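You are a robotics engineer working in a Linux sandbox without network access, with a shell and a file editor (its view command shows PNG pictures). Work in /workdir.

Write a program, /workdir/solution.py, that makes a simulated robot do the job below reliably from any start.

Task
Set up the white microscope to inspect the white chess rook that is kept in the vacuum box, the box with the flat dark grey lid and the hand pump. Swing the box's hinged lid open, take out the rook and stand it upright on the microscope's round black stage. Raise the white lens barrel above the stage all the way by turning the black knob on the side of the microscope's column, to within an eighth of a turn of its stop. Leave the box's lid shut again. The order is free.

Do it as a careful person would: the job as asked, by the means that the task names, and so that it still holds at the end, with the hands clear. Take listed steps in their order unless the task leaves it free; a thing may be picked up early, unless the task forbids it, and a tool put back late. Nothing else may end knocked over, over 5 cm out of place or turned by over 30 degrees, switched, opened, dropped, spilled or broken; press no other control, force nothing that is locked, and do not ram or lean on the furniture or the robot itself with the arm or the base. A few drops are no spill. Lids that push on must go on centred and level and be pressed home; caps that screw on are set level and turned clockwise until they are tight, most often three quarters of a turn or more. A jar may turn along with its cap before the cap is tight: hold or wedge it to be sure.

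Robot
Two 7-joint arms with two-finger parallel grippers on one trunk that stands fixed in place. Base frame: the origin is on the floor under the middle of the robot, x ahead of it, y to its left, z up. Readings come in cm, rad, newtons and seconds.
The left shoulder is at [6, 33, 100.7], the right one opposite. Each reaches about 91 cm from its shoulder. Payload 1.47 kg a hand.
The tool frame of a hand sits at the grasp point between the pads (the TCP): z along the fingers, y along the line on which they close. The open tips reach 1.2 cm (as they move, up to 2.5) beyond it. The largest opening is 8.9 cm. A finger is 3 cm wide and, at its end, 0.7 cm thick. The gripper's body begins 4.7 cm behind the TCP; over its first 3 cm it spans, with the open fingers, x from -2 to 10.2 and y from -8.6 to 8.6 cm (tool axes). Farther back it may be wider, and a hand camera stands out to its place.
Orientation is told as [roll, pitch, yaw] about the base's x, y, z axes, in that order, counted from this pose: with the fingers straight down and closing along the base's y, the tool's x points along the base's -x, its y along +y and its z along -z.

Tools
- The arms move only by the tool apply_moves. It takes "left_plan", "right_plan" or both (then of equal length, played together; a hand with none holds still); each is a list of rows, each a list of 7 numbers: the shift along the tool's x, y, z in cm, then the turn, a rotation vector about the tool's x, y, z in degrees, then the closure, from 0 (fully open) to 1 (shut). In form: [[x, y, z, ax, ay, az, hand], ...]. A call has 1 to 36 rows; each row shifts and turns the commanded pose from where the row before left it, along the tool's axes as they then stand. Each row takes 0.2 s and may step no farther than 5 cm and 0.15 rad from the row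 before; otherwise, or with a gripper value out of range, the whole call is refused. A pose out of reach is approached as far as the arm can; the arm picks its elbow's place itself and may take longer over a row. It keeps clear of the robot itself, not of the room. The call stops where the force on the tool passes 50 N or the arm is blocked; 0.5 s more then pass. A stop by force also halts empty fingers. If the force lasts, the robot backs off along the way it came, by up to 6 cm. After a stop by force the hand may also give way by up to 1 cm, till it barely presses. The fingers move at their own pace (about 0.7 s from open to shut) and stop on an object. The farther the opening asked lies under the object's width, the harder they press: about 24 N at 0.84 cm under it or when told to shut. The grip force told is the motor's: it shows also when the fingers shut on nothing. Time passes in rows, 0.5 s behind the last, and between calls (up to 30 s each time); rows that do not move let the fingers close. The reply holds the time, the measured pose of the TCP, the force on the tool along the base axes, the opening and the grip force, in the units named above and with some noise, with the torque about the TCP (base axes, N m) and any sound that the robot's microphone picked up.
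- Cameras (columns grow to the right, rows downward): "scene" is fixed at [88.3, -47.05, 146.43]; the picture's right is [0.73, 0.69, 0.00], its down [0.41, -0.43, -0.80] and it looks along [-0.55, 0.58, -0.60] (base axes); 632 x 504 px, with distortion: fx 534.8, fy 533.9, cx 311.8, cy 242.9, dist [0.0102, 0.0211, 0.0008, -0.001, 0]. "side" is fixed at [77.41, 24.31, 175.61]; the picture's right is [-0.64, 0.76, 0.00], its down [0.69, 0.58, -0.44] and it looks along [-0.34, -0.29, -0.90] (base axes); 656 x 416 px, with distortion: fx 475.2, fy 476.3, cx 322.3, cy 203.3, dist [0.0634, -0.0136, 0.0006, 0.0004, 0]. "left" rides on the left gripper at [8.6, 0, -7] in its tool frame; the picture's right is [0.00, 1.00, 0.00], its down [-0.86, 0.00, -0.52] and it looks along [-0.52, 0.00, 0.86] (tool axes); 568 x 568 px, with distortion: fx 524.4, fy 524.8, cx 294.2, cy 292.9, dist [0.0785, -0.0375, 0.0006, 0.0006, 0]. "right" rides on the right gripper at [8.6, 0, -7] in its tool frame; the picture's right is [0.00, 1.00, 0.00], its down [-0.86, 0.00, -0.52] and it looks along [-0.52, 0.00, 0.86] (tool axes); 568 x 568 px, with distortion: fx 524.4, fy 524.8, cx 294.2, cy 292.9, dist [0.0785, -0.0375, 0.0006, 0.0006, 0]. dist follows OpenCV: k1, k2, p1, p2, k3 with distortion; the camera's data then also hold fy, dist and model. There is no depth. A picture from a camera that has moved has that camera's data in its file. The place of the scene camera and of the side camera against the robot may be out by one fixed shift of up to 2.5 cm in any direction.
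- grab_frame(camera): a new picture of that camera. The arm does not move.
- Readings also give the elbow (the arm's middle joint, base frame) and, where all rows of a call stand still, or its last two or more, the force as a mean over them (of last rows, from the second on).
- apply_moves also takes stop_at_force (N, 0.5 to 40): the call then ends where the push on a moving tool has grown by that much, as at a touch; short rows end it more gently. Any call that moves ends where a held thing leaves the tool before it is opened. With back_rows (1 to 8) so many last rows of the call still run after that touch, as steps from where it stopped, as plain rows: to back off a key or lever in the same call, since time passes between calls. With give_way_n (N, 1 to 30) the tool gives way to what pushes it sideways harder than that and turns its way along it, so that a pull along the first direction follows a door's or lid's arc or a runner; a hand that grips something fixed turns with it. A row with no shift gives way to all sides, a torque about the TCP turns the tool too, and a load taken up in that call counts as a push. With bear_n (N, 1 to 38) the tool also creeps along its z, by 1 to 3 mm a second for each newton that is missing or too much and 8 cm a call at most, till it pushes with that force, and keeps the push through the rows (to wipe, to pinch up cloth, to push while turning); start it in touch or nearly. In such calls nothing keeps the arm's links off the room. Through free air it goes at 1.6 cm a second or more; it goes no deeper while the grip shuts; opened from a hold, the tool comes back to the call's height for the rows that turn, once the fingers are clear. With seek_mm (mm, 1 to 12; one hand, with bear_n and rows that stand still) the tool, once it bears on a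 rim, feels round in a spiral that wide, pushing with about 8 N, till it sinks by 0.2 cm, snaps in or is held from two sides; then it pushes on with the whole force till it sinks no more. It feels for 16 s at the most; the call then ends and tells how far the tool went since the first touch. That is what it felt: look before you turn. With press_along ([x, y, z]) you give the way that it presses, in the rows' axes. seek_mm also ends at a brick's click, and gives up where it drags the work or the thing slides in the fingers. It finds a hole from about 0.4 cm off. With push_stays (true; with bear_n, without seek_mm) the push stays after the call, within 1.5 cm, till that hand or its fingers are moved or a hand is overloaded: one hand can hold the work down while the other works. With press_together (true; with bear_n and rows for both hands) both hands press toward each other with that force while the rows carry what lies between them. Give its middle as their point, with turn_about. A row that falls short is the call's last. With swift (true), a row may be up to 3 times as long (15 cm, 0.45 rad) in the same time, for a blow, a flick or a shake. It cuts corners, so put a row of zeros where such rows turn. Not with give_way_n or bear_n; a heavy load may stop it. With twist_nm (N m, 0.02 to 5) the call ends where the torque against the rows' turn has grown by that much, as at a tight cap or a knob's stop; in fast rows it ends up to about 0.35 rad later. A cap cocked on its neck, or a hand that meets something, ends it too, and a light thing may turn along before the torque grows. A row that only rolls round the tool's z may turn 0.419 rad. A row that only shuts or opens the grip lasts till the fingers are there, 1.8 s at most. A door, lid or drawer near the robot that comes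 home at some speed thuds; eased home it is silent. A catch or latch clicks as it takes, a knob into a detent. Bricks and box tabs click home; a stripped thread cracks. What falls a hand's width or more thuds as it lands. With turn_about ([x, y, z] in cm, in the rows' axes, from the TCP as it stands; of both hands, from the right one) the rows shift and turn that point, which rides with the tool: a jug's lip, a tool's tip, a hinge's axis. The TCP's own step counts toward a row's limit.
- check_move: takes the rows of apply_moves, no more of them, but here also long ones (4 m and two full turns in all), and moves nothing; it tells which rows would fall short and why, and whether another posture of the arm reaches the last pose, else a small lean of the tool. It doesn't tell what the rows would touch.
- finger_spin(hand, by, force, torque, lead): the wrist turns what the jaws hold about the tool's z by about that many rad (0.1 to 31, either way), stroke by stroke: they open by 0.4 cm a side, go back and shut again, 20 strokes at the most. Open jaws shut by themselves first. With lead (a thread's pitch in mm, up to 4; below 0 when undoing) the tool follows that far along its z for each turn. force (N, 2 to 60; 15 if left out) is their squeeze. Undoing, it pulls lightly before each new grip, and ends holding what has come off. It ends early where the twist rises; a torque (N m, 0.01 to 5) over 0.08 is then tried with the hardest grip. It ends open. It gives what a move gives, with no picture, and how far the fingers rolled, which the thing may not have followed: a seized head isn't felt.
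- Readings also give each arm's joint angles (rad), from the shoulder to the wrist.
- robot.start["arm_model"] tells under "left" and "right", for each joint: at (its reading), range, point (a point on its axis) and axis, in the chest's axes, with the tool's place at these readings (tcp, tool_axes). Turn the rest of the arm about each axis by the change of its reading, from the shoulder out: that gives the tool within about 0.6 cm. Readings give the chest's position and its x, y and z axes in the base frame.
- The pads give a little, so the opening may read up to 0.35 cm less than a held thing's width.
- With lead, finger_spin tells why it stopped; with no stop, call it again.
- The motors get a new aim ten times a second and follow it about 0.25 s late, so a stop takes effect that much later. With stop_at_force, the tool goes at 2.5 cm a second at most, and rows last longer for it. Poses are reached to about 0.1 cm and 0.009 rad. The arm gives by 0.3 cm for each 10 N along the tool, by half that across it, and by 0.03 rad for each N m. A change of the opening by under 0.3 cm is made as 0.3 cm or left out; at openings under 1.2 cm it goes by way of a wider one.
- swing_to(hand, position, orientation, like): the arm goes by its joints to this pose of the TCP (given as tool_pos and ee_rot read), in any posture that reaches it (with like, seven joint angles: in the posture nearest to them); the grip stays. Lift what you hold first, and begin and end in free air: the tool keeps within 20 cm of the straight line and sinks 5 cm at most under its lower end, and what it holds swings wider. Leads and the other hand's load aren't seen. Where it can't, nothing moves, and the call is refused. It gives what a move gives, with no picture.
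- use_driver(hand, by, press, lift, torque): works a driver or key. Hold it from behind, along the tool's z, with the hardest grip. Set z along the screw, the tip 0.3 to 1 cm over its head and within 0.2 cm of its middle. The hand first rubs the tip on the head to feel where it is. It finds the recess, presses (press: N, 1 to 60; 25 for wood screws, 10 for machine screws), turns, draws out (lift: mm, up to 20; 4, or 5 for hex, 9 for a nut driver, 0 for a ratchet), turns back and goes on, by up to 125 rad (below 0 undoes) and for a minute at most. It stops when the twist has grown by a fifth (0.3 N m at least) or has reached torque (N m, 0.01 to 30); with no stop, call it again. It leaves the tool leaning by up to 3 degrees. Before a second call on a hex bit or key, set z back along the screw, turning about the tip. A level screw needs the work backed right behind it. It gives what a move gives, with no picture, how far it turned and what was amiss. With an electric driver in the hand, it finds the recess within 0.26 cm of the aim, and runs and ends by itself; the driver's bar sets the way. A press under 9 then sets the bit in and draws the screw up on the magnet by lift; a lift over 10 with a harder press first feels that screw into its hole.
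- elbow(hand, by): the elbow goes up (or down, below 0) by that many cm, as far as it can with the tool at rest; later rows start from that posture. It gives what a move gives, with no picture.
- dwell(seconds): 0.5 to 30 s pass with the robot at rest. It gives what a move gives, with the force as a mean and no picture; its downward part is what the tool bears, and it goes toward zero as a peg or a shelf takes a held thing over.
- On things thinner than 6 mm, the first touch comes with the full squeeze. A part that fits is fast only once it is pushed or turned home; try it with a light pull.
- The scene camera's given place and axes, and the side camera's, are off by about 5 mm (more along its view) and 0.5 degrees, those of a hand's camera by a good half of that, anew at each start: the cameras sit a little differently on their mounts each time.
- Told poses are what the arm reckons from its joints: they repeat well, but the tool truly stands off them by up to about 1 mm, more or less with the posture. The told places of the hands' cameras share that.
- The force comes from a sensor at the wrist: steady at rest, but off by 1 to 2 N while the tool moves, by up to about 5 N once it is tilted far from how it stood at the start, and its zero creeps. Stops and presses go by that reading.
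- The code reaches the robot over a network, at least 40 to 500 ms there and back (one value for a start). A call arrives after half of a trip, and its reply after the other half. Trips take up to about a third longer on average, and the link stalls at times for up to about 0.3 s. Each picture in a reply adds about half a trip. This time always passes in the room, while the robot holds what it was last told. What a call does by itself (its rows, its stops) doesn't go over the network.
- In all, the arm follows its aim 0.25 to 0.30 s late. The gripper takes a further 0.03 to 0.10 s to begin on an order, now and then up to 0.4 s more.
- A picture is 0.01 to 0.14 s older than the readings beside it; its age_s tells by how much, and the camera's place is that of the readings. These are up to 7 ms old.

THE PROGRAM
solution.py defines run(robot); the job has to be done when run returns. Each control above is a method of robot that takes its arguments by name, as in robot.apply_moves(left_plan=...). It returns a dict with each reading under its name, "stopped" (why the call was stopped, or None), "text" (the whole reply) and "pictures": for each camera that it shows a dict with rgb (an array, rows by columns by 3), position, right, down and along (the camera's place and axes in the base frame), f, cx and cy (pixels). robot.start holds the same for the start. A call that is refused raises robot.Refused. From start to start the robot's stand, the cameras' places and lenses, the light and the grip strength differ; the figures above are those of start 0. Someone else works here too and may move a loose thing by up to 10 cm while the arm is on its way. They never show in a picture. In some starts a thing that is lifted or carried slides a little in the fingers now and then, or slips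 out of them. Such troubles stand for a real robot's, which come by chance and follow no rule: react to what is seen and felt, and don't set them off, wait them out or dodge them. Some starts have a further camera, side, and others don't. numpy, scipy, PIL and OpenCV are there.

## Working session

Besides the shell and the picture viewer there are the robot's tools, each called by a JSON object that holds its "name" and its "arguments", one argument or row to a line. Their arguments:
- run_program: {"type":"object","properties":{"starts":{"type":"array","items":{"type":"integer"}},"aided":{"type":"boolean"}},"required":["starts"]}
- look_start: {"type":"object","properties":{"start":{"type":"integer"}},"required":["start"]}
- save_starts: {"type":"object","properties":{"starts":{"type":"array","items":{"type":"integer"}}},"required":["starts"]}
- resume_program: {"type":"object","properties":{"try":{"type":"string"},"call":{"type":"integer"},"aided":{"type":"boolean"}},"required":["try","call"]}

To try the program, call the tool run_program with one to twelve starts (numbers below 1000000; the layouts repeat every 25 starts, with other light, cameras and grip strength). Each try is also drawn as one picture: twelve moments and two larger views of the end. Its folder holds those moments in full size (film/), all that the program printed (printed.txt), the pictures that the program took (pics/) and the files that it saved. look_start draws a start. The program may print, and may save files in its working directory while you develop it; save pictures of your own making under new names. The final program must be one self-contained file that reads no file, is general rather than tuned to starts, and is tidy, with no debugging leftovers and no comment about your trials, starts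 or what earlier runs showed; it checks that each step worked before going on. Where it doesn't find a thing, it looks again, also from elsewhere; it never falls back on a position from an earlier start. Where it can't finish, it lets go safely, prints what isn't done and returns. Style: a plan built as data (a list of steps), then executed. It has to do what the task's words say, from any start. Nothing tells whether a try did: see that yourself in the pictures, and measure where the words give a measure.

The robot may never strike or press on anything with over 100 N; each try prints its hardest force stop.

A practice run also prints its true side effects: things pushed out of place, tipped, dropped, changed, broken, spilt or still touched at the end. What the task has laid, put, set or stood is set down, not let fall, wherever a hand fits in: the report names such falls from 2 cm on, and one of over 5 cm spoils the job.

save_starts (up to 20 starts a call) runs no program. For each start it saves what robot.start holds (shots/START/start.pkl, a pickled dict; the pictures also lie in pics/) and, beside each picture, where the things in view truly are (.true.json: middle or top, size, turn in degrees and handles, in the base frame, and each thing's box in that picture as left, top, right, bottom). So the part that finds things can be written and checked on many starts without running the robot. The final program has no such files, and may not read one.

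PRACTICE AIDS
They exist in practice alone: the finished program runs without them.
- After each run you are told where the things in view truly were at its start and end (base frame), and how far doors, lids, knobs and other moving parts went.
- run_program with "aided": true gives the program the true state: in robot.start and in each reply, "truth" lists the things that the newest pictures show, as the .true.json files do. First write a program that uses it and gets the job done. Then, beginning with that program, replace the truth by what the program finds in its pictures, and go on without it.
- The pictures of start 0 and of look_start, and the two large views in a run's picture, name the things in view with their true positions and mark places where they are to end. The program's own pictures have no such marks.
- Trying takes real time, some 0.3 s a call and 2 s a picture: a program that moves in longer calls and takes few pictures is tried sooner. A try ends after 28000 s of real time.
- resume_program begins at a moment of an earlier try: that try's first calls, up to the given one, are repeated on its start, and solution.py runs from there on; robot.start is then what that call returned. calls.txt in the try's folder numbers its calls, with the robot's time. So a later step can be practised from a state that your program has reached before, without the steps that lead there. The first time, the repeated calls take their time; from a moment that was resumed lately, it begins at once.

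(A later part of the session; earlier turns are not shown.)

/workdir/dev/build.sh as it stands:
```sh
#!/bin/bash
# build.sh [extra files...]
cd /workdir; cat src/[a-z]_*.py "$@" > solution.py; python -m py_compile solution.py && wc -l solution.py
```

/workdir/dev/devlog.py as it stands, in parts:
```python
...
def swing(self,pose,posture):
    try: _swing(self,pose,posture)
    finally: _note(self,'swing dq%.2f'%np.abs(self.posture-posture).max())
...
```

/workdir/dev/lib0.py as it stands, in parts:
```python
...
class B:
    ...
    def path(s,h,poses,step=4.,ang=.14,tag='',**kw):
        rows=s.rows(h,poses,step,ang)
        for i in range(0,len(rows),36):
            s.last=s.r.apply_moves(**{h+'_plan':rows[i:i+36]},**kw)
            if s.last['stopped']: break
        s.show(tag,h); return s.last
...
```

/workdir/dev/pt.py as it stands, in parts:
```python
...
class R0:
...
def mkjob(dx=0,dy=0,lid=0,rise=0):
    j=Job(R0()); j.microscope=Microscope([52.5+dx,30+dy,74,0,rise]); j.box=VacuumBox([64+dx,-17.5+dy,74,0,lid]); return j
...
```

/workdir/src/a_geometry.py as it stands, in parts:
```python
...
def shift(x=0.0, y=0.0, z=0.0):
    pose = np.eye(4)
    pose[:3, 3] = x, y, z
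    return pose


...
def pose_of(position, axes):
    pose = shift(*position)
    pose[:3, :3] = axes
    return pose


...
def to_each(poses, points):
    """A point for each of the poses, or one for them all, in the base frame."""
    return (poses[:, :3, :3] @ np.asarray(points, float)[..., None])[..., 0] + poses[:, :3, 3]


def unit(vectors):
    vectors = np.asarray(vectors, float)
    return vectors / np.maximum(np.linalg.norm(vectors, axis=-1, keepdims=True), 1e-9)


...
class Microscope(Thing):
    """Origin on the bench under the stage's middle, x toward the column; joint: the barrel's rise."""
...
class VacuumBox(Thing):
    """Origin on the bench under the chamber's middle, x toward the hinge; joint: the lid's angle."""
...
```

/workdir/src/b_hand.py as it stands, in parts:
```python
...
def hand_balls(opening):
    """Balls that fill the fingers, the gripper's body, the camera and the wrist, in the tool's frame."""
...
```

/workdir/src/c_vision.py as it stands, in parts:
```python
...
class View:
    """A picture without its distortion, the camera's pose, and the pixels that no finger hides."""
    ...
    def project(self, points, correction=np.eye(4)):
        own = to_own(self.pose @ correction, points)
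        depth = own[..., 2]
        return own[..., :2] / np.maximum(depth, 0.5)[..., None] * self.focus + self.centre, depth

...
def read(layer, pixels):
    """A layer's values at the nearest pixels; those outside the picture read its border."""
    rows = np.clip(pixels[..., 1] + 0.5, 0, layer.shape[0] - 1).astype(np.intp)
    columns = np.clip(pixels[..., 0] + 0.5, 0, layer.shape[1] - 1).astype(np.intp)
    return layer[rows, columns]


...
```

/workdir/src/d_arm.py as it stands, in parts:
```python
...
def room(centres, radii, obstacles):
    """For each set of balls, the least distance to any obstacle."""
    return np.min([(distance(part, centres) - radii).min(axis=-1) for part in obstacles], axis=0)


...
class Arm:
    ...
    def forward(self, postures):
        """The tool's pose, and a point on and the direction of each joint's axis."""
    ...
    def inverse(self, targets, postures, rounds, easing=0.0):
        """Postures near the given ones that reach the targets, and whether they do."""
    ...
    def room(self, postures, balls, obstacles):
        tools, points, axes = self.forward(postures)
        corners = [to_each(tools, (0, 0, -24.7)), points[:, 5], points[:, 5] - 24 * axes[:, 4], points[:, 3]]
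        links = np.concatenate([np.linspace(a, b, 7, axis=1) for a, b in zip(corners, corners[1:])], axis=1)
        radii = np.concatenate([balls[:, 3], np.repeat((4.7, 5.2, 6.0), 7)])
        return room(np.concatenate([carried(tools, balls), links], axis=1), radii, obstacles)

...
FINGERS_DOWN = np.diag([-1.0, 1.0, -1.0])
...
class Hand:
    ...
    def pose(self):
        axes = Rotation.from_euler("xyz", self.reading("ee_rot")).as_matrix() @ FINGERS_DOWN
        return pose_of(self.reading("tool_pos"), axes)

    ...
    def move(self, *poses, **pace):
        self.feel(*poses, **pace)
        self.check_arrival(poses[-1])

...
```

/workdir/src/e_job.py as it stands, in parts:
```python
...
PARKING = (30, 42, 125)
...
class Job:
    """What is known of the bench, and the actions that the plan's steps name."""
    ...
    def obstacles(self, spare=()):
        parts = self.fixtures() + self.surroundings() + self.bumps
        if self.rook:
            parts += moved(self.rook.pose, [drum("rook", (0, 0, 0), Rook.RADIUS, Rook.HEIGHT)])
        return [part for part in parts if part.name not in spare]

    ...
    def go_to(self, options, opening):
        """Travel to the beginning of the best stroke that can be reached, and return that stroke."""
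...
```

```bash
cd /workdir; for s in 27 29 30; do echo == $s; cat runs/021_start$s/printed.txt | cut -c1-260 | head -50; done; grep -n "" runs/021_start27/moves.txt | sed -n '60,130p' | cut -c1-230
```

```text
== 27
scenario None
Could not take the rook by its flank: the rook is not where it should be.
      play8 {'stop_at_force': 8} t188 p[42.94  3.7  78.86] w5.43 F[-0.2  0.  -0.6] q[ 0.18  1.09  0.32  1.31  0.68  1.67 -2.44] armroom 1.8 stopped in row 8 (right hand): the arm was blocked (forearm on som
Could not take the rook by its flank: something is in the fingers' way.
Done: the barrel is up, the rook stands on the stage and the lid is shut.
== 29
scenario {'step': 'stand the rook on the stage', 'frame': 'mic', 'at': [0, -2, 7.8], 'lean': 0, 'roll': 24}
      swing dq0.20 t140 p[52.89 -3.24 88.99] w0.00 F[-3.6  7.6 -1.5] q[ 0.54  0.36  0.02  1.79  0.02  0.99 -1.03] armroom 3.5 stopped (right hand): the held thing left the tool; the commanded pose is now th
Could not set the rook on the bench: the hand did not get where it should (stopped (right hand): the held thing left the tool; the commanded pose is now the measured one).
      swing dq0.19 t176 p[56.74 -4.56 83.16] w0.00 F[-0.7 -0.1 -0.1] q[ 0.5   0.53  0.01  1.72 -0.01  0.9  -0.63] armroom 5.0 stopped (right hand): the held thing left the tool; the commanded pose is now th
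Could not set the rook on the bench: the hand did not get where it should (stopped (right hand): the held thing left the tool; the commanded pose is now the measured one).
Could not set the rook on the bench: the rook is not where it should be.
Could not stand the rook on the stage: the rook has left the fingers.
Could not stand the rook on the stage: something is in the rook's way.
Could not stand the rook on the stage: something is in the rook's way.
Could not stand the rook on the stage: something is in the rook's way.
Could not stand the rook on the stage: something is in the rook's way.
Could not stand the rook on the stage: something is in the rook's way.
Could not stand the rook on the stage: something is in the rook's way.
Could not stand the rook on the stage: something is in the rook's way.
Giving up: cannot stand the rook on the stage.
Could not put the rook down: something is in the rook's way.
      play5 {'stop_at_force': 6} t396 p[45.78  1.01 81.41] w0.00 F[0.2 0.2 0.1] q[ 0.75  0.41 -0.29  2.48  2.41  1.2  -2.88] armroom 2.5 stopped in row 2 (right hand): the held thing left the tool; the comm
Could not put the rook down: the rook has left the fingers.
Not done: the rook is not on the stage
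== 30
scenario {'step': 'stand the rook on the stage', 'frame': 'mic', 'at': [0, -5, 9], 'lean': 0, 'roll': -24}
      swing dq0.01 t136 p[ 55.75 -10.58  90.99] w0.00 F[0.3 0.2 0. ] q[ 0.44  0.3  -0.01  1.82 -0.    1.02 -0.99] armroom 5.2 stopped (right hand): the held thing left the tool; the commanded pose is now th
Could not set the rook on the bench: the hand did not get where it should (stopped (right hand): the held thing left the tool; the commanded pose is now the measured one).
Could not stand the rook on the stage: the rook has left the fingers.
      play2  t282 p[68.31 13.12 79.93] w0.00 F[-0.3  0.4 -0.1] q[0.57 1.15 0.01 0.83 0.33 0.9  1.73] armroom 2.3 stopped in row 2 (right hand): the held thing left the tool; the commanded pose is now the  i
Could not take the rook from above: the hand did not get where it should (stopped in row 2 (right hand): the held thing left the tool; the commanded pose is now the measured one).
Could not set the rook on the bench: there is no clear way for the arm.
Could not set the rook on the bench: there is no clear way for the arm.
Could not set the rook on the bench: there is no clear way for the arm.
Could not set the rook on the bench: there is no clear way for the arm.
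Could not set the rook on the bench: there is no clear way for the arm.
Giving up: cannot set the rook on the bench.
Could not put the rook down: there is no clear way for the arm.
Could not put the rook down: there is no clear way for the arm.
Could not put the rook down: there is no clear way for the arm.
Giving up: cannot put the rook down.
Not done: the rook is not on the stage; the lid is not shut
60:   v11 box agree 0.87 err [ 0.05 -0.01 -0.04  0.05 -0.67]
61:cpu 2.7
62:>> find the rook
63:swing dq0.02 t115 p[ 46.68 -32.14 109.57] w8.88 F[ 0.1  2.3 -0.1] q[ 0.08 -0.54 -0.29  2.35  0.54  1.02 -1.82] armroom 15.9  
64:swing dq0.02 t116 p[ 49.27 -32.17 107.95] w8.88 F[-0.1  2.1  0. ] q[-0.03 -0.47 -0.18  2.37  0.68  0.93 -1.67] armroom 14.3  
65:   v12 rook [ 59.03 -27.48  78.16   0.     0.  ] score 1.00 0.86 true [ 59.  -27.5  78.2 -90.    0. ]
66:cpu 4.1
67:>> take the rook from above
68:play2  t123 p[ 49.27 -32.16 107.96] w5.49 F[-0.1  2.  -0.2] q[-0.03 -0.47 -0.18  2.37  0.68  0.93 -1.67] armroom 14.3  
69:swing dq0.03 t124 p[ 54.69 -30.5   98.58] w5.49 F[-0.7  0.9 -0.1] q[ 0.03 -0.08 -0.08  2.14  0.35  0.93 -1.31] armroom 13.9  
70:swing dq0.01 t126 p[ 59.05 -27.46  87.78] w5.49 F[ 0.1 -0.2  0.2] q[ 0.13  0.3  -0.03  1.92  0.01  0.92 -0.95] armroom 6.1  
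71:   v13 rook [ 58.89 -27.49  78.16   0.     0.  ] score 0.95 0.83 true [ 59.  -27.5  78.2 -90.    0. ]
72:play1  t127 p[ 58.84 -27.57  87.79] w5.49 F[-0.1  0.2  0. ] q[ 0.13  0.3  -0.03  1.93  0.02  0.92 -0.96] armroom 6.4  
73:play10 {'stop_at_force': 8} t131 p[ 58.87 -27.43  78.71] w5.49 F[-0.2  0.2 -0.1] q[ 0.13  0.46 -0.03  1.99  0.01  0.7  -0.94] armroom 1.5  
74:play2  t133 p[ 58.87 -27.45  78.73] w3.08 F[-0.1  0.  -0.1] q[ 0.13  0.46 -0.03  1.99  0.01  0.7  -0.94] armroom 1.5  
75:play8  t135 p[ 58.95 -27.51  89.8 ] w3.08 F[-0.3  0.3 -0.3] q[ 0.12  0.27 -0.02  1.9   0.01  0.97 -0.96] armroom 6.6   inhand [ 0.03  0.04 -0.1 ] tilt 0.0
76:cpu 1.4
77:>> set the rook on the bench
78:swing dq0.00 t140 p[ 55.99 -10.69  91.01] w3.08 F[-0.2  0.   0. ] q[ 0.43  0.31 -0.01  1.81  0.01  1.03 -1.  ] armroom 5.3   inhand [-0.01  0.01 -0.09] tilt 0.0
79:swing dq0.03 t141 p[47.41  4.94 86.13] w3.08 F[-0.2  0.2 -0.2] q[ 0.72  0.41  0.02  1.8  -0.01  0.92 -1.03] armroom 1.2   inhand [-0.04 -0.02 -0.07] tilt 0.0
80:play5 {'stop_at_force': 6} t146 p[47.6   5.09 78.97] w3.08 F[-0.2  0.1  0.2] q[ 0.71  0.54  0.03  1.84 -0.02  0.76 -1.02] armroom 1.6   inhand [-0.01  0.1  -0.03] tilt 1.0
81:play10 {'stop_at_force': 3} t148 p[47.57  5.02 77.15] w3.08 F[-0.1  0.3  0.3] q[ 0.71  0.58  0.03  1.84 -0.03  0.72 -1.02] armroom -0.2 stopped in row 9 (right hand): the force on the tool changed by as much as was asked; the  
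82:play2  t149 p[47.57  5.02 77.15] w4.65 F[-0.2  0.4  0.2] q[ 0.71  0.58  0.03  1.84 -0.03  0.72 -1.02] armroom -0.2   inhand [-0.02  0.03 -0.05] tilt 0.0
83:play7  t152 p[47.43  5.02 86.13] w4.65 F[-0.1  0.2 -0.1] q[ 0.7   0.42  0.05  1.8  -0.03  0.93 -1.02] armroom 1.2  
84:   v14 rook [ 47.54   5.02  76.56 102.08   0.  ] score 0.94 0.82 true [ 47.6   5.   76.6 -47.    0. ]
85:cpu 3.2
86:>> take the rook by its flank
87:swing dq0.04 t154 p[37.53  5.86 83.66] w4.65 F[-0.3  0.3  0.3] q[ 0.74  0.35 -0.04  2.01  0.6   0.98 -1.44] armroom 6.2  
88:swing dq0.01 t156 p[33.39  8.75 85.35] w4.65 F[0.  1.4 0.6] q[ 0.85  0.3  -0.2   2.21  1.27  1.05 -1.89] armroom 9.1  
89:swing dq0.05 t157 p[37.05  8.71 84.93] w4.65 F[ 0.   2.3 -0.2] q[ 0.88  0.31 -0.27  2.4   1.97  1.1  -2.4 ] armroom 7.7  
90:swing dq0.04 t159 p[44.64  0.43 82.81] w4.65 F[ 0.5  2.8 -0.5] q[ 0.96  0.33 -0.4   2.59  2.67  1.16 -2.91] armroom 5.4  
91:play2  t160 p[44.62  0.46 82.81] w5.43 F[ 0.5  3.  -0.4] q[ 0.96  0.33 -0.4   2.59  2.67  1.16 -2.91] armroom 5.4  
92:   v15 rook None true [ 40.9   4.5  76.6 -48.    0. ]
93:cpu 0.4
94:play3  t162 p[44.62  0.46 82.81] w5.43 F[ 0.4  3.  -0.5] q[ 0.96  0.33 -0.4   2.59  2.67  1.16 -2.91] armroom 5.4  
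95:>> find the rook
96:swing dq0.03 t164 p[40.16  7.67 90.53] w5.43 F[-0.2  2.9 -0.8] q[ 0.86  0.19 -0.29  2.46  2.13  1.12 -2.63] armroom 9.2  
97:swing dq0.06 t165 p[36.66  8.8  96.56] w5.43 F[-0.1  2.2 -0.1] q[ 0.86  0.07 -0.29  2.33  1.58  1.11 -2.34] armroom 14.6  
98:swing dq0.13 t167 p[ 36.92   5.8  101.09] w5.43 F[-0.3  1.8  0.3] q[ 0.86 -0.07 -0.28  2.2   1.03  1.07 -2.06] armroom 14.3  
99:swing dq0.02 t168 p[ 41.3    0.33 107.23] w5.43 F[-0.1  1.3  0.5] q[ 0.63 -0.19 -0.05  2.07  0.51  1.06 -1.78] armroom 16.6  
100:play2  t170 p[ 41.29   0.35 107.23] w8.85 F[-0.2  1.4  0.3] q[ 0.63 -0.19 -0.05  2.07  0.51  1.06 -1.78] armroom 16.6  
101:   v16 rook [40.93  4.47 76.56  0.    0.  ] score 0.87 0.79 true [ 40.9   4.5  76.6 -48.    0. ]
102:swing dq0.02 t176 p[ 39.39   0.75 102.43] w8.85 F[-0.3  1.6  0.4] q[ 0.65 -0.21 -0.03  2.23  0.56  0.92 -1.83] armroom 16.4  
103:swing dq0.04 t176 p[37.21  0.31 97.6 ] w8.85 F[-0.1  1.5  0.3] q[ 0.67 -0.23 -0.01  2.38  0.62  0.78 -1.89] armroom 18.1  
104:   v17 rook [40.93  4.42 76.56  0.    0.  ] score 1.00 0.83 true [ 40.9   4.5  76.6 -48.    0. ]
105:cpu 6.3
106:>> take the rook by its flank
107:play2  t180 p[37.21  0.26 97.6 ] w5.43 F[-0.1  1.4  0.2] q[ 0.67 -0.23 -0.01  2.38  0.62  0.78 -1.89] armroom 18.1  
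108:swing dq0.03 t182 p[41.34  4.86 89.47] w5.43 F[-0.2  0.2  0.1] q[ 0.39  0.43  0.18  1.78  0.64  1.29 -2.12] armroom 7.5  
109:swing dq0.01 t183 p[45.66  1.67 82.84] w5.43 F[-0.5 -0.2 -0.6] q[ 0.15  1.1   0.31  1.19  0.68  1.81 -2.37] armroom 2.1  
110:   v18 rook [40.97  4.5  76.56  0.    0.  ] score 0.90 0.90 true [ 40.9   4.5  76.6 -48.    0. ]
111:play1  t185 p[45.6   1.86 82.83] w5.43 F[-0.6  0.1 -0.6] q[ 0.15  1.11  0.31  1.18  0.69  1.81 -2.37] armroom 2.1  
112:play8 {'stop_at_force': 8} t188 p[42.94  3.7  78.86] w5.43 F[-0.2  0.  -0.6] q[ 0.18  1.09  0.32  1.31  0.68  1.67 -2.44] armroom 1.8 stopped in row 8 (right hand): the arm was blocked (forearm on something outside); the com 
113:play3  t189 p[45.6   1.74 82.73] w5.43 F[-0.2 -0.1 -0.4] q[ 0.14  1.11  0.33  1.19  0.67  1.8  -2.37] armroom 2.0  
114:cpu 0.6
115:play3  t191 p[45.68  1.73 82.79] w5.43 F[-0.2 -0.1 -0.3] q[ 0.13  1.11  0.33  1.19  0.67  1.81 -2.37] armroom 1.9  
116:>> find the rook
117:swing dq0.01 t193 p[41.61  3.84 94.19] w5.43 F[-0.4 -0.9  0.3] q[ 0.38  0.62  0.23  1.37  0.44  1.72 -2.38] armroom 4.5  
118:swing dq0.02 t194 p[ 36.45   2.94 107.84] w5.43 F[-0.6 -0.3  0. ] q[ 0.63  0.12  0.13  1.57  0.22  1.63 -2.4 ] armroom 13.8  
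119:play2  t196 p[ 36.45   2.97 107.88] w8.85 F[-0.3 -0.1  0. ] q[ 0.63  0.12  0.13  1.57  0.22  1.63 -2.4 ] armroom 13.9  
120:   v19 rook [40.9   4.55 76.56  0.    0.  ] score 1.00 0.87 true [ 40.9   4.5  76.6 -48.    0. ]
121:swing dq0.01 t201 p[ 37.88   3.43 103.08] w8.85 F[-0.4 -0.1 -0.1] q[ 0.62  0.17  0.13  1.65  0.21  1.52 -2.43] armroom 10.4  
122:swing dq0.01 t202 p[38.94  3.48 98.21] w8.85 F[-0.5 -0.4 -0.2] q[ 0.61  0.21  0.13  1.73  0.2   1.4  -2.46] armroom 8.0  
123:   v20 rook [40.96  4.57 76.56  0.    0.  ] score 1.00 0.84 true [ 40.9   4.5  76.6 -48.    0. ]
124:cpu 6.0
125:>> take the rook by its flank
126:play2  t205 p[38.97  3.56 98.24] w5.43 F[-0.6 -0.3 -0.1] q[ 0.61  0.21  0.13  1.73  0.2   1.39 -2.46] armroom 8.0  
127:swing dq0.04 t207 p[32.52  5.91 93.54] w5.43 F[-0.7  0.2 -0.1] q[ 0.58  0.23  0.08  1.96  0.69  1.35 -2.57] armroom 10.5  
128:swing dq0.04 t208 p[31.18  7.81 91.32] w5.43 F[-0.5  1.  -0.1] q[ 0.59  0.25 -0.01  2.18  1.19  1.31 -2.68] armroom 14.0  
129:swing dq0.01 t210 p[34.74  6.39 88.22] w5.43 F[ 0.1  2.1 -0.1] q[ 0.66  0.27 -0.16  2.41  1.7   1.28 -2.79] armroom 7.0  
130:swing dq0.01 t211 p[39.56 -0.72 82.8 ] w5.43 F[ 0.1  2.7 -0.3] q[ 0.65  0.28 -0.24  2.63  2.19  1.24 -2.9 ] armroom 5.8  
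```

```bash
cd /workdir; cat > /tmp/am.py <<'E'
exec(open('/workdir/dev/pt.py').read())
j=mkjob(-5,-10,99,3.6)
T,P,A=j.arm.forward(np.zeros((1,7)))
print(P[0]); print(A[0]); print(T[0]); print(j.arm.low,j.arm.high)
q=np.array([[0.18,1.09,0.32,1.31,0.68,1.67,-2.44]])
T,P,A=j.arm.forward(q); print(P[0]); print(A[0]); print(T[0])
E
python /tmp/am.py; ls runs/021_start27 runs/021_start27/film
```

```text
[[  6.01 -32.98 100.71]
 [  6.01 -32.98 100.71]
 [  6.01 -32.98 130.01]
 [ 11.26 -32.98 130.01]
 [  3.51 -32.98 164.26]
 [  3.51 -32.98 164.26]
 [ -4.1  -32.98 173.96]]
[[ 0.  0.  1.]
 [-0.  1.  0.]
 [ 0. -0.  1.]
 [ 0.  1. -0.]
 [-0.  0.  1.]
 [ 0.  1.  0.]
 [-0. -0.  1.]]
[[ -1.    -0.    -0.    -4.1 ]
 [  0.    -1.    -0.   -32.97]
 [ -0.    -0.     1.   188.94]
 [  0.     0.     0.     1.  ]]
[-3.05 -2.02 -3.05 -0.05 -3.05 -1.66 -3.05] [3.05 2.06 3.05 3.16 3.05 3.11 3.05]
[[  6.01 -32.98 100.71]
 [  6.01 -32.98 100.71]
 [ 31.57 -28.32 114.26]
 [ 33.54 -26.29 109.84]
 [ 59.46 -11.64  91.22]
 [ 59.46 -11.64  91.22]
 [ 55.26  -3.38  83.09]]
[[ 0.    0.    1.  ]
 [-0.18  0.98  0.  ]
 [ 0.87  0.16  0.46]
 [-0.31  0.91  0.28]
 [ 0.59  0.42 -0.69]
 [ 0.23  0.74  0.63]
 [-0.83  0.49 -0.27]]
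[[-0.24  0.5  -0.83 42.8 ]
 [ 0.12  0.87  0.49  3.89]
 [ 0.96  0.02 -0.27 79.04]
 [ 0.    0.    0.    1.  ]]
runs/021_start27:
calls.txt
film
film.png
moves.txt
pics
printed.txt
solution.py
v01.pkl
v02.pkl
v03.pkl
v04.pkl
v05.pkl
v06.pkl
v07.pkl
v08.pkl
v09.pkl
v10.pkl
v11.pkl
v12.pkl
v13.pkl
v14.pkl
v15.pkl
v16.pkl
v17.pkl
v18.pkl
v19.pkl
v20.pkl
v21.pkl
v22.pkl
v23.pkl
v24.pkl
v25.pkl
v26.pkl
v27.pkl
v28.pkl

runs/021_start27/film:
00_0s.png
01_20s.png
02_37s.png
03_56s.png
04_73s.png
05_89s.png
06_123s.png
07_148s.png
08_177s.png
09_212s.png
10_258s.png
11_295s.png
```

View /workdir/runs/021_start27/film.png

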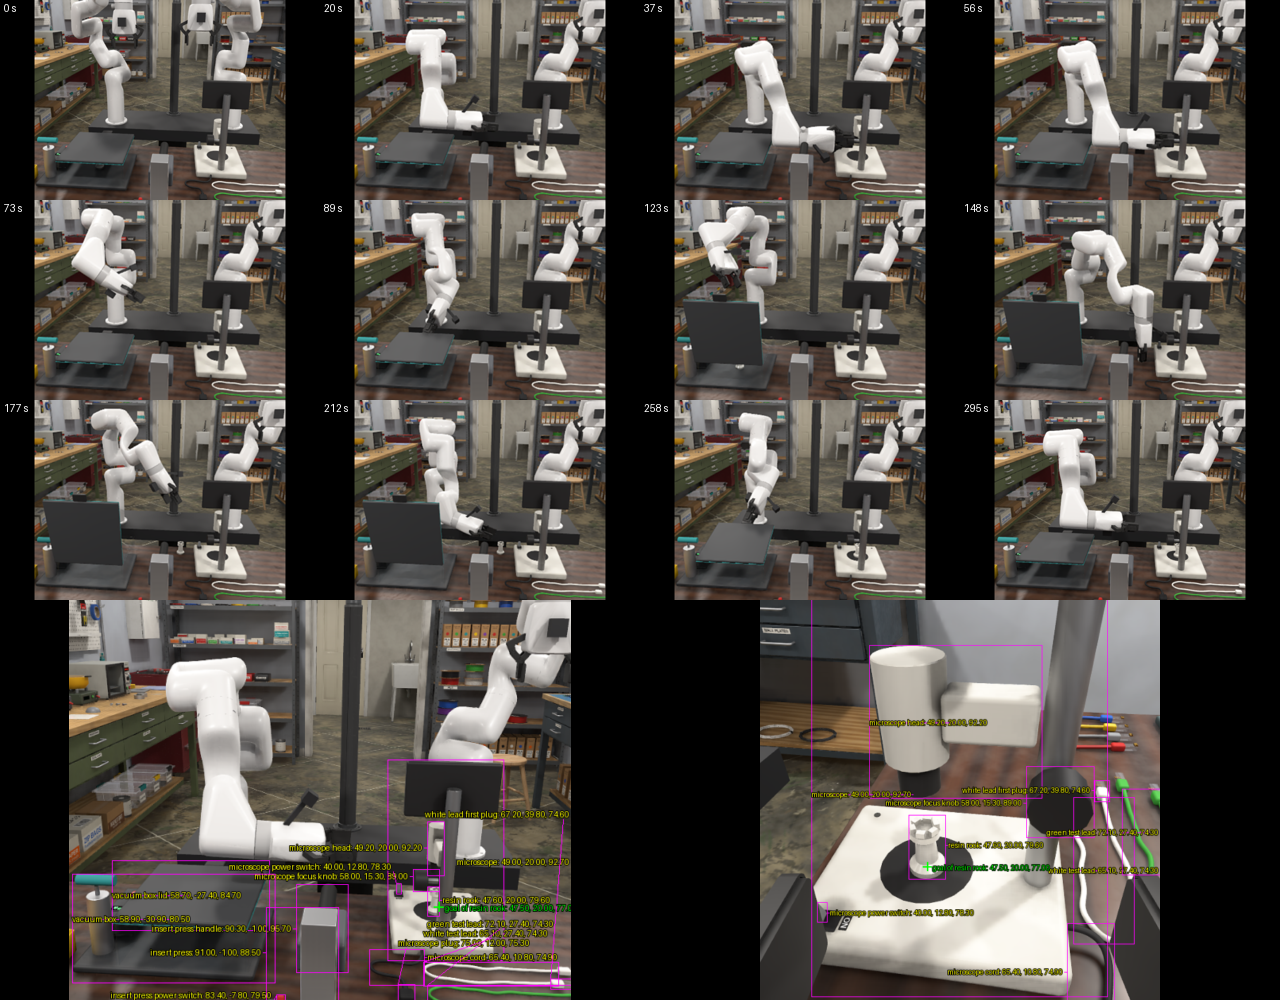

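```bash
cd /workdir; cat runs/021_start27/calls.txt | sed -n '95,125p' | cut -c1-200; python -c "
from PIL import Image
print(Image.open('runs/021_start27/film/08_177s.png').size)"; ls runs/021_start27/pics | head -20
```

```text
95 184.6 s apply_moves
96 188.1 s apply_moves
97 189.4 s apply_moves
98 190.7 s apply_moves
99 192.7 s swing_to
100 194.1 s swing_to
101 195.6 s apply_moves
102 195.7 s grab_frame
103 201.0 s swing_to
104 202.1 s swing_to
105 202.2 s grab_frame
106 205.2 s apply_moves
107 206.7 s swing_to
108 208.2 s swing_to
109 209.6 s swing_to
110 211.1 s swing_to
111 211.2 s grab_frame
112 212.4 s apply_moves
113 216.0 s apply_moves
114 217.5 s apply_moves
115 218.7 s apply_moves
116 220.3 s swing_to
117 221.5 s swing_to
118 224.8 s apply_moves
119 227.3 s apply_moves
120 228.6 s apply_moves
121 230.3 s apply_moves
122 230.4 s grab_frame
123 232.9 s swing_to
124 234.6 s swing_to
125 236.1 s apply_moves
(640, 400)
000_left.json
000_left.png
000_right.json
000_right.png
000_scene.json
000_scene.png
000_side.json
000_side.png
001_left.json
001_left.png
002_right.json
002_right.png
007_right.json
007_right.png
011_right.json
011_right.png
014_right.json
014_right.png
017_right.json
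017_right.png
```

```bash
cd /workdir; cp -r src /tmp/src_bak3; cat > dev/armshots.py <<'E'


import pickle
def run(robot):
    job=Job(robot); hand=job.hand
    job.other_hand.move(pose_of(PARKING, FINGERS_DOWN), step=4)
    n=0
    for q in [(0.6,0.1,0,1.3,0,1.2,-1.0),(0.6,0.1,0,1.3,0,0.3,-1.0),(0.6,0.1,0,1.3,0.8,0.3,-1.0),(0.6,0.1,0,1.3,1.57,0.0,-1.0),(0.6,0.1,0,1.2,1.57,1.0,-1.0),(0.6,0.1,0,1.2,1.57,1.6,-1.0),(0.6,0.1,0,1.2,2.3,1.6,-1.0),(0.6,0.1,0,1.2,0.8,1.6,-1.0)]:
        q=np.array(q,float); T=job.arm.forward(q[None])[0][0]; print(T[:3,3])
        if T[2,3]<95:
            T2=shift(z=95-T[2,3])@T; q=job.arm.inverse(T2,q[None],10)[0][0]; T=T2
        try: hand.swing(T,q)
        except Exception as e: print(e); continue
        P={}
        for c in ('scene','side'):
            r=robot.grab_frame(camera=c); P.update(r['pictures'])
        pickle.dump(dict(hand.readings,pictures=P),open('a%d.pkl'%n,'wb')); n+=1
E
dev/build.sh dev/armshots.py
```

```text
1300 solution.py
```

{"name": "run_program", "arguments": {
  "starts": [27],
  "aided": true
}}

```text
start 27: the program ran to its end; ended at 22 s after 25 calls; force stops 0; side effects: none; picture: runs/022_start27/film.png
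truly, at the start (base frame, cm): vacuum box lid middle [58.8, -27.5, 84.7], turned to -0.0 degrees (shut 0.0, open 100.0); resin rook middle [59.0, -27.5, 78.2], turned -90.0 degrees; microscope stage top [47.5, 20.0, 77.0], turned -90.0 degrees; microscope focus knob middle [58.0, 15.3, 89.0], turned to 300.0 degrees (shut 0.0, open 300.0); microscope head middle [49.2, 20.0, 88.6], slid to 3.6 (shut 0.0, open 3.7); microscope middle [49.0, 20.0, 92.7], turned -90.0 degrees
truly, at the end (base frame, cm): vacuum box lid middle [58.8, -27.5, 84.7], turned to -0.0 degrees (shut 0.0, open 100.0); resin rook middle [59.0, -27.5, 78.2], turned -90.0 degrees; microscope stage top [47.5, 20.0, 77.0], turned -90.0 degrees; microscope focus knob middle [58.0, 15.3, 89.0], turned to 300.0 degrees (shut 0.0, open 300.0)
truly, parts that move: vacuum box lid turns from 0 (shut) to 100 (open) degrees: -0 at the start, -0 to -0 on the way, -0 at the end; microscope focus knob turns from 0 (shut) to 300 (open) degrees: 300 at the start, 300 to 300 on the way, 300 at the end; microscope head slides from 0 (shut) to 37 (open) mm: 36 at the start, 36 to 36 on the way, 36 at the end
[ 55.36098337   0.77080466 125.53998575]
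[ 60.48998699   4.27745822 147.12201418]
[ 60.47722605   4.29249109 147.1338744 ]
[ 63.84748075  -2.64081651 146.96635828]
[ 44.53593493  13.53674381 151.20171879]
[ 29.67213368  13.34080335 147.75881754]
[ 29.5818273    5.60773801 163.75136216]
[ 37.46449443  10.15488289 131.07164526]
```

```bash
cd /workdir; cat > /tmp/ov.py <<'E'
exec(open('/workdir/dev/pt.py').read())
sys.path.insert(0,'/workdir/dev')
j=Job(R0(27))
def overlay(n,cam,S=3,half=95):
    r=pickle.load(open(f'/workdir/runs/022_start27/a{n}.pkl','rb'))
    v=View(r['pictures'][cam],shift(0,0,-500),5)
    q=np.array([r['right_joint angles']]); T,P,A=j.arm.forward(q)
    im=(255*np.clip(v.image[...,::-1],0,1)**1.5).astype(np.uint8); im=cv2.resize(im,None,fx=S,fy=S,interpolation=cv2.INTER_CUBIC)
    pr=lambda p:((v.project(p)[0]+.5)*S-.5)
    def L(a,b,c): cv2.line(im,tuple(int(x) for x in pr(a)),tuple(int(x) for x in pr(b)),c,1,cv2.LINE_AA)
    corners=[to_each(T,(0,0,-24.7))[0],P[0,5],P[0,5]-24*A[0,4],P[0,3]]
    for a,b,rad in zip(corners,corners[1:],(4.7,5.2,6)):
        L(a,b,(0,0,255))
        for c in np.linspace(a,b,4):
            cv2.circle(im,tuple(int(x) for x in pr(c)),int(rad*v.focus[0]/v.project(c)[1]*S),(0,160,0),1,cv2.LINE_AA)
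    L(P[0,5],P[0,5]+10*A[0,5],(255,0,0)); L(P[0,5],P[0,5]-10*A[0,5],(0,200,255))
    c=pr(P[0,5]-5*A[0,4]).astype(int); h=half*S
    im=cv2.copyMakeBorder(im,1000,1000,1000,1000,0)
    print(n,cam,'axis6.view',A[0,5]@unit(P[0,5]-v.pose[:3,3]),'axis5.view',A[0,4]@unit(P[0,5]-v.pose[:3,3]),c/S)
    return im[1000+c[1]-h:1000+c[1]+h,1000+c[0]-h:1000+c[0]+h]
if __name__=='__main__':
    ims=[overlay(n,c,2,110) for c in('scene','side') for n in range(8)]
    cv2.imwrite('view/a.png',np.vstack([np.hstack(ims[i:i+4]) for i in range(0,16,4)]))
E
python /tmp/ov.py
```

```text
0 scene axis6.view 0.4610092635782981 axis5.view -0.8620235593373461 [279.   -8.5]
1 scene axis6.view 0.4701058285582806 axis5.view -0.8567583429800527 [280.  -9.]
2 scene axis6.view 0.48542337981516304 axis5.view -0.8545362888027827 [279.  -9.]
3 scene axis6.view 0.21442227244821765 axis5.view -0.8546635883840418 [277.5  -9. ]
4 scene axis6.view 0.32606647062449934 axis5.view -0.81655109433665 [274.5 -25.5]
5 scene axis6.view 0.3291138837998105 axis5.view -0.8162253005256039 [274. -26.]
6 scene axis6.view -0.06134160030365842 axis5.view -0.823628019227406 [274. -26.]
7 scene axis6.view 0.5523390404772206 axis5.view -0.8264740062387916 [274.5 -25. ]
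0 side axis6.view -0.23785850622954638 axis5.view -0.9020765612746965 [326.5 -47.5]
1 side axis6.view -0.22646673731701267 axis5.view -0.9020393233820074 [327.5 -48. ]
2 side axis6.view 0.09831826022310747 axis5.view -0.9045664518981547 [326.5 -47.5]
3 side axis6.view 0.3627583414178773 axis5.view -0.9040792459052697 [325.5 -47.5]
4 side axis6.view 0.47626659874894617 axis5.view -0.8538253489540457 [328.5 -62.5]
5 side axis6.view 0.4789464657167294 axis5.view -0.8516450370328343 [327.5 -63. ]
6 side axis6.view 0.5092891240398474 axis5.view -0.847333159737049 [327. -63.]
7 side axis6.view 0.1834948685241239 axis5.view -0.851840464851868 [328. -62.]
```

View /workdir/view/a.png

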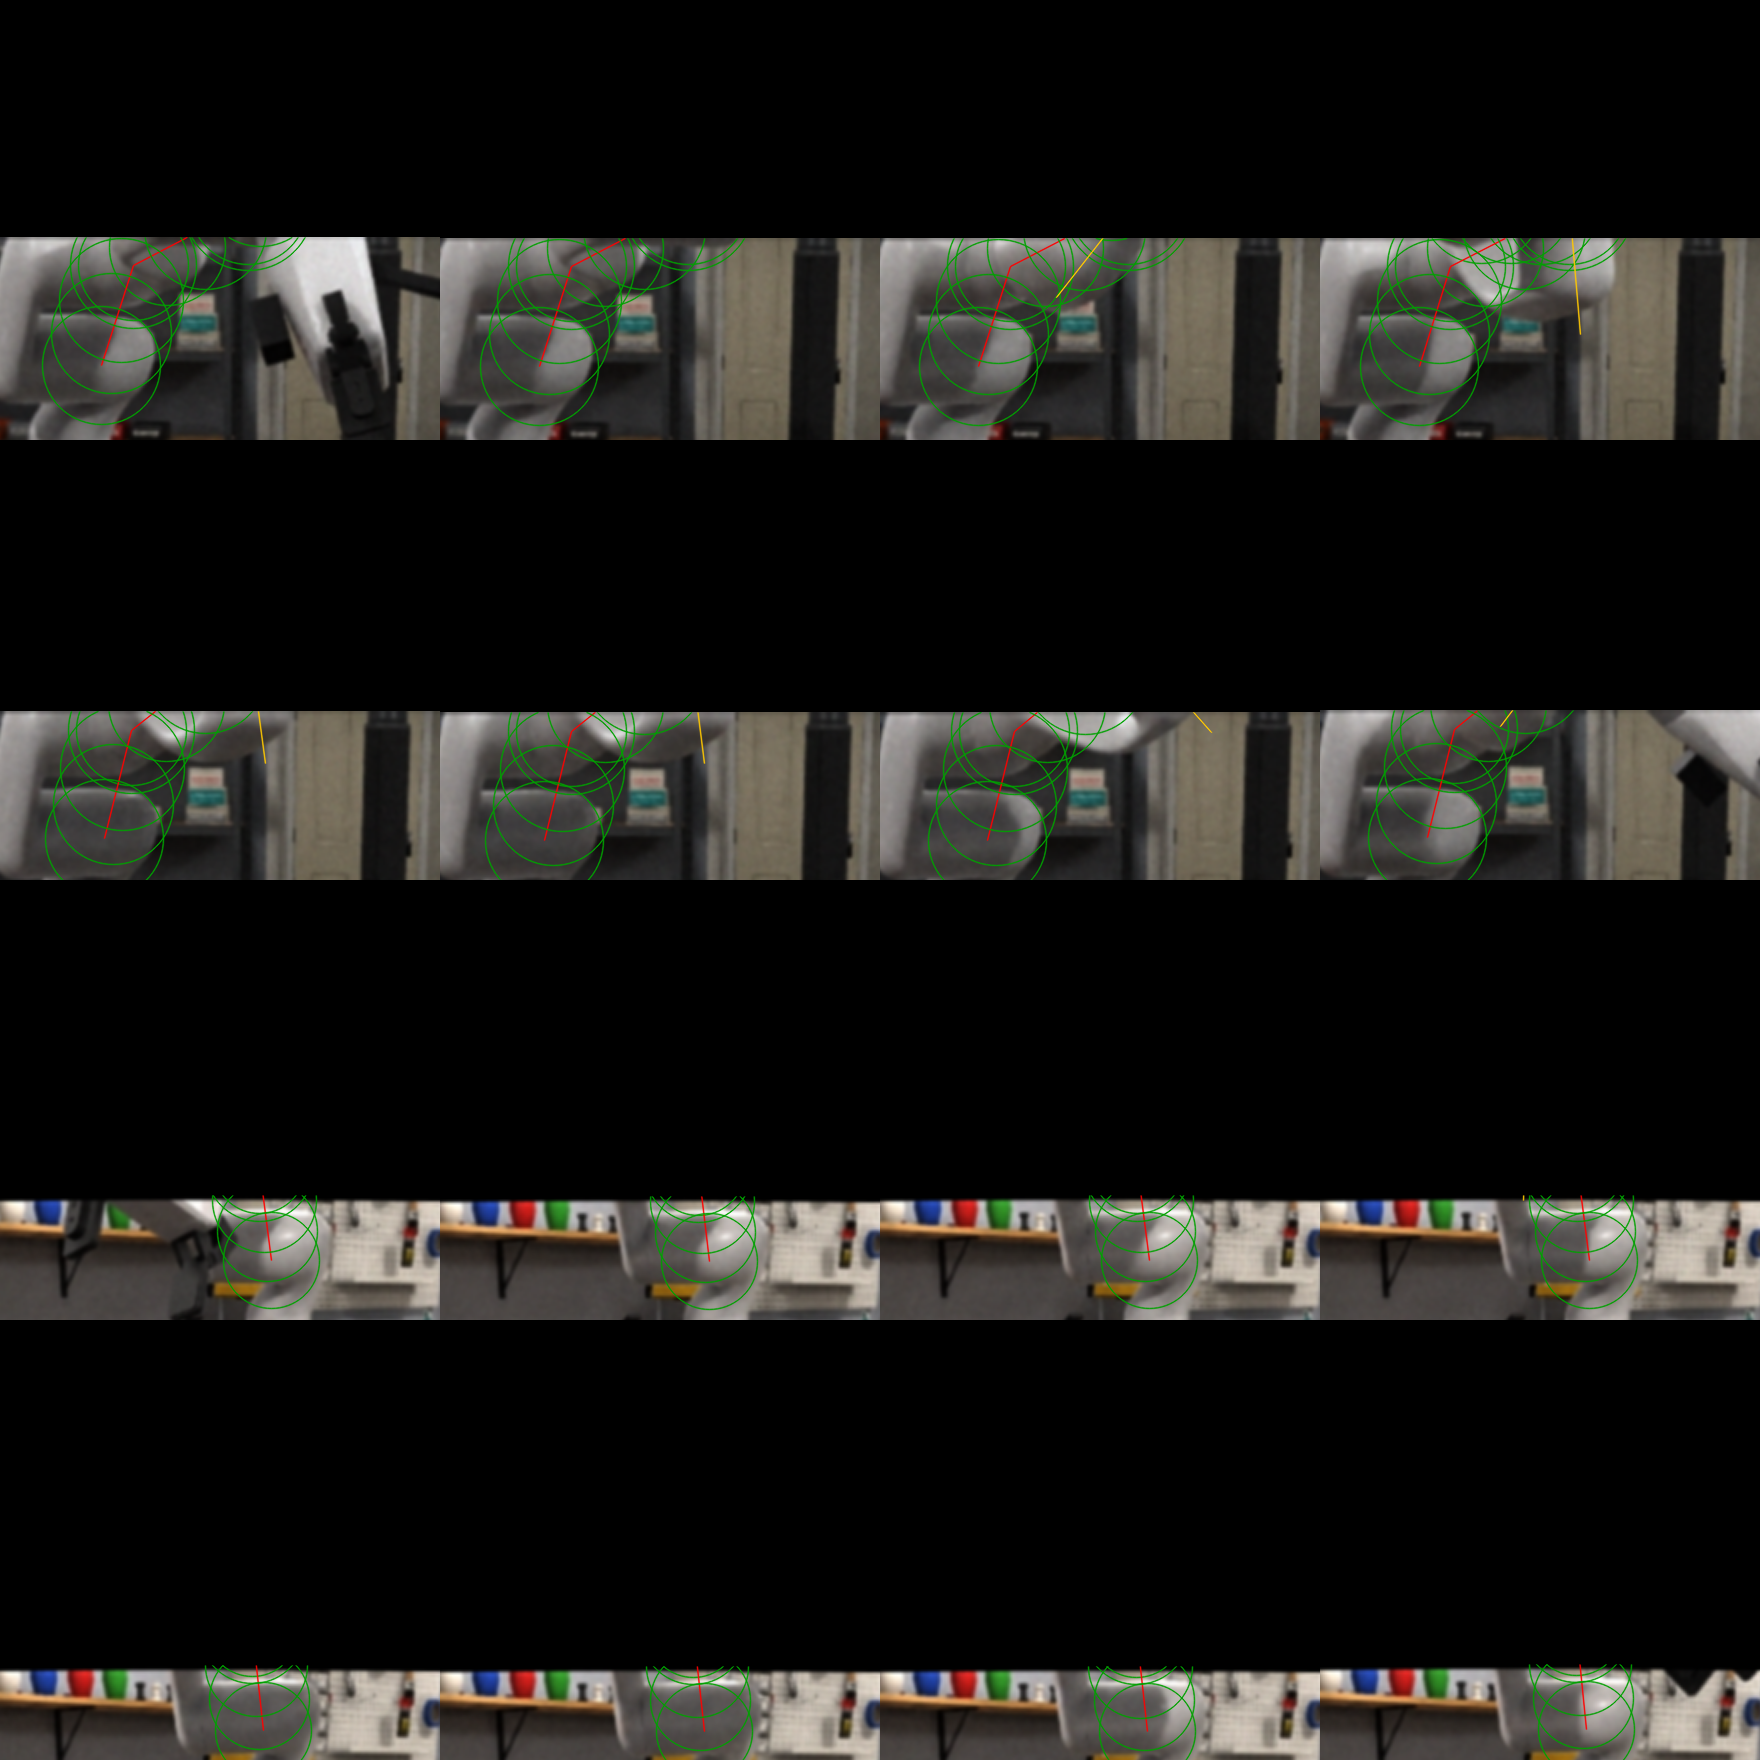

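```bash
cd /workdir; cat > dev/armshots.py <<'E'


import pickle
def run(robot):
    job=Job(robot); hand=job.hand
    job.other_hand.move(pose_of(PARKING, FINGERS_DOWN), step=4)
    job.microscope=Microscope([47.5,20,74,0,0]); job.box=VacuumBox([59,-27.5,74,0,0])
    n=0
    for q in [(0.6,0.2,0,2.1,0,0.0,-1.0),(0.6,0.2,0,2.1,0.8,0.0,-1.0),(0.6,0.2,0,2.1,1.57,0.0,-1.0),(0.6,0.2,0,2.1,2.3,0.0,-1.0),(0.6,0.2,0,2.1,3.0,1.2,-1.0),(0.6,0.2,0,2.1,2.3,1.2,-1.0),(0.6,0.2,0,2.1,1.57,1.2,-1.0),(0.6,0.2,0,2.1,0.8,1.2,-1.0)]:
        q=np.array(q,float)
        while job.arm.room(q[None],hand_balls(8.9),job.obstacles())[0]<5 and q[1]>-.5: q[1]-=.03
        T=job.arm.forward(q[None])[0][0]; print(T[:3,3],q)
        try: job.go_to([([T],q)],8.9)
        except Exception as e: print(e); continue
        P={}
        for c in ('scene','side'):
            r=robot.grab_frame(camera=c); P.update(r['pictures'])
        pickle.dump(dict(hand.readings,pictures=P),open('a%d.pkl'%n,'wb')); n+=1
E
dev/build.sh dev/armshots.py
```

```text
1301 solution.py
```

{"name": "run_program", "arguments": {
  "starts": [27],
  "aided": true
}}

```text
start 27: the program ran to its end; ended at 32 s after 36 calls; force stops 0; side effects: none; picture: runs/023_start27/film.png
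truly, at the start (base frame, cm): vacuum box lid middle [58.8, -27.5, 84.7], turned to -0.0 degrees (shut 0.0, open 100.0); resin rook middle [59.0, -27.5, 78.2], turned -90.0 degrees; microscope stage top [47.5, 20.0, 77.0], turned -90.0 degrees; microscope focus knob middle [58.0, 15.3, 89.0], turned to 300.0 degrees (shut 0.0, open 300.0); microscope head middle [49.2, 20.0, 88.6], slid to 3.6 (shut 0.0, open 3.7); microscope middle [49.0, 20.0, 92.7], turned -90.0 degrees
truly, at the end (base frame, cm): vacuum box lid middle [58.8, -27.5, 84.7], turned to -0.0 degrees (shut 0.0, open 100.0); resin rook middle [59.0, -27.5, 78.2], turned -90.0 degrees; microscope stage top [47.5, 20.0, 77.0], turned -90.0 degrees; microscope focus knob middle [58.0, 15.3, 89.0], turned to 300.0 degrees (shut 0.0, open 300.0); microscope power switch middle [39.9, 12.8, 78.3], turned to -24.0 degrees (shut -24.0, open 24.0); microscope head middle [49.2, 20.0, 88.6], slid to 3.6 (shut 0.0, open 3.7); microscope middle [49.0, 20.0, 92.7], turned -90.0 degrees; microscope cord middle [65.4, 10.8, 74.9]; white test lead middle [65.1, 27.4, 74.3]; microscope plug middle [75.0, 12.0, 75.3], turned -90.0 degrees
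truly, parts that move: vacuum box lid turns from 0 (shut) to 100 (open) degrees: -0 at the start, -0 to -0 on the way, -0 at the end; microscope focus knob turns from 0 (shut) to 300 (open) degrees: 300 at the start, 300 to 300 on the way, 300 at the end; microscope head slides from 0 (shut) to 37 (open) mm: 36 at the start, 36 to 36 on the way, 36 at the end; microscope power switch turns from -24 (shut) to 24 (open) degrees: -24 at the start, -24 to -24 on the way, -24 at the end; insert press handle slides from 0 (shut) to 62 (open) mm: -0 at the start, -0 to -0 on the way, -0 at the end; insert press power switch turns from -24 (shut) to 24 (open) degrees: -24 at the start, -24 to -24 on the way, -24 at the end; vacuum pump handle slides from 0 (shut) to 70 (open) mm: -0 at the start, -0 to -0 on the way, -0 at the end
[ 58.90259511   3.19043109 112.20785957] [ 0.6   0.02  0.    2.1   0.    0.   -1.  ]
[61.56412569 -1.59707477 98.82813931] [ 0.6  0.2  0.   2.1  0.8  0.  -1. ]
[59.87018525 -5.36198939 94.88417992] [ 0.6   0.2   0.    2.1   1.57  0.   -1.  ]
[56.20744786 -5.52854077 92.8070037 ] [ 0.6   0.17  0.    2.1   2.3   0.   -1.  ]
[ 56.56658888   5.04118026 127.3304224 ] [ 0.6   0.02  0.    2.1   3.    1.2  -1.  ]
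[ 46.29174202  12.84188601 123.52895399] [ 0.6  -0.01  0.    2.1   2.3   1.2  -1.  ]
[ 38.11075834  13.48713343 110.22925059] [ 0.6   0.02  0.    2.1   1.57  1.2  -1.  ]
[34.29856551  3.9537728  90.12508234] [ 0.6  0.2  0.   2.1  0.8  1.2 -1. ]
```

```bash
cd /workdir; sed -i 's/022_start27/023_start27/; s/overlay(n,c,2,110) for c in(.scene.,.side.)/overlay(n,c,2,95) for c in(["scene"])/; s/range(0,16,4)/range(0,8,4)/' /tmp/ov.py; python /tmp/ov.py
```

```text
0 scene axis6.view 0.4575539149458574 axis5.view -0.6761488674559364 [278.5 117.5]
1 scene axis6.view -0.17269023013565846 axis5.view -0.4986162465805991 [286.  158.5]
2 scene axis6.view -0.7217786644635688 axis5.view -0.5037992599828535 [287. 157.]
3 scene axis6.view -0.8319139217223339 axis5.view -0.5398722534737957 [285.5 150.5]
4 scene axis6.view -0.5363488019897351 axis5.view -0.6777530189709854 [278. 117.]
5 scene axis6.view -0.711956964438259 axis5.view -0.7019205100197456 [276.5 110.5]
6 scene axis6.view -0.5820740312192799 axis5.view -0.6747941715800787 [277.5 118. ]
7 scene axis6.view -0.20353563700743474 axis5.view -0.5082848805722974 [286.5 157.5]
```

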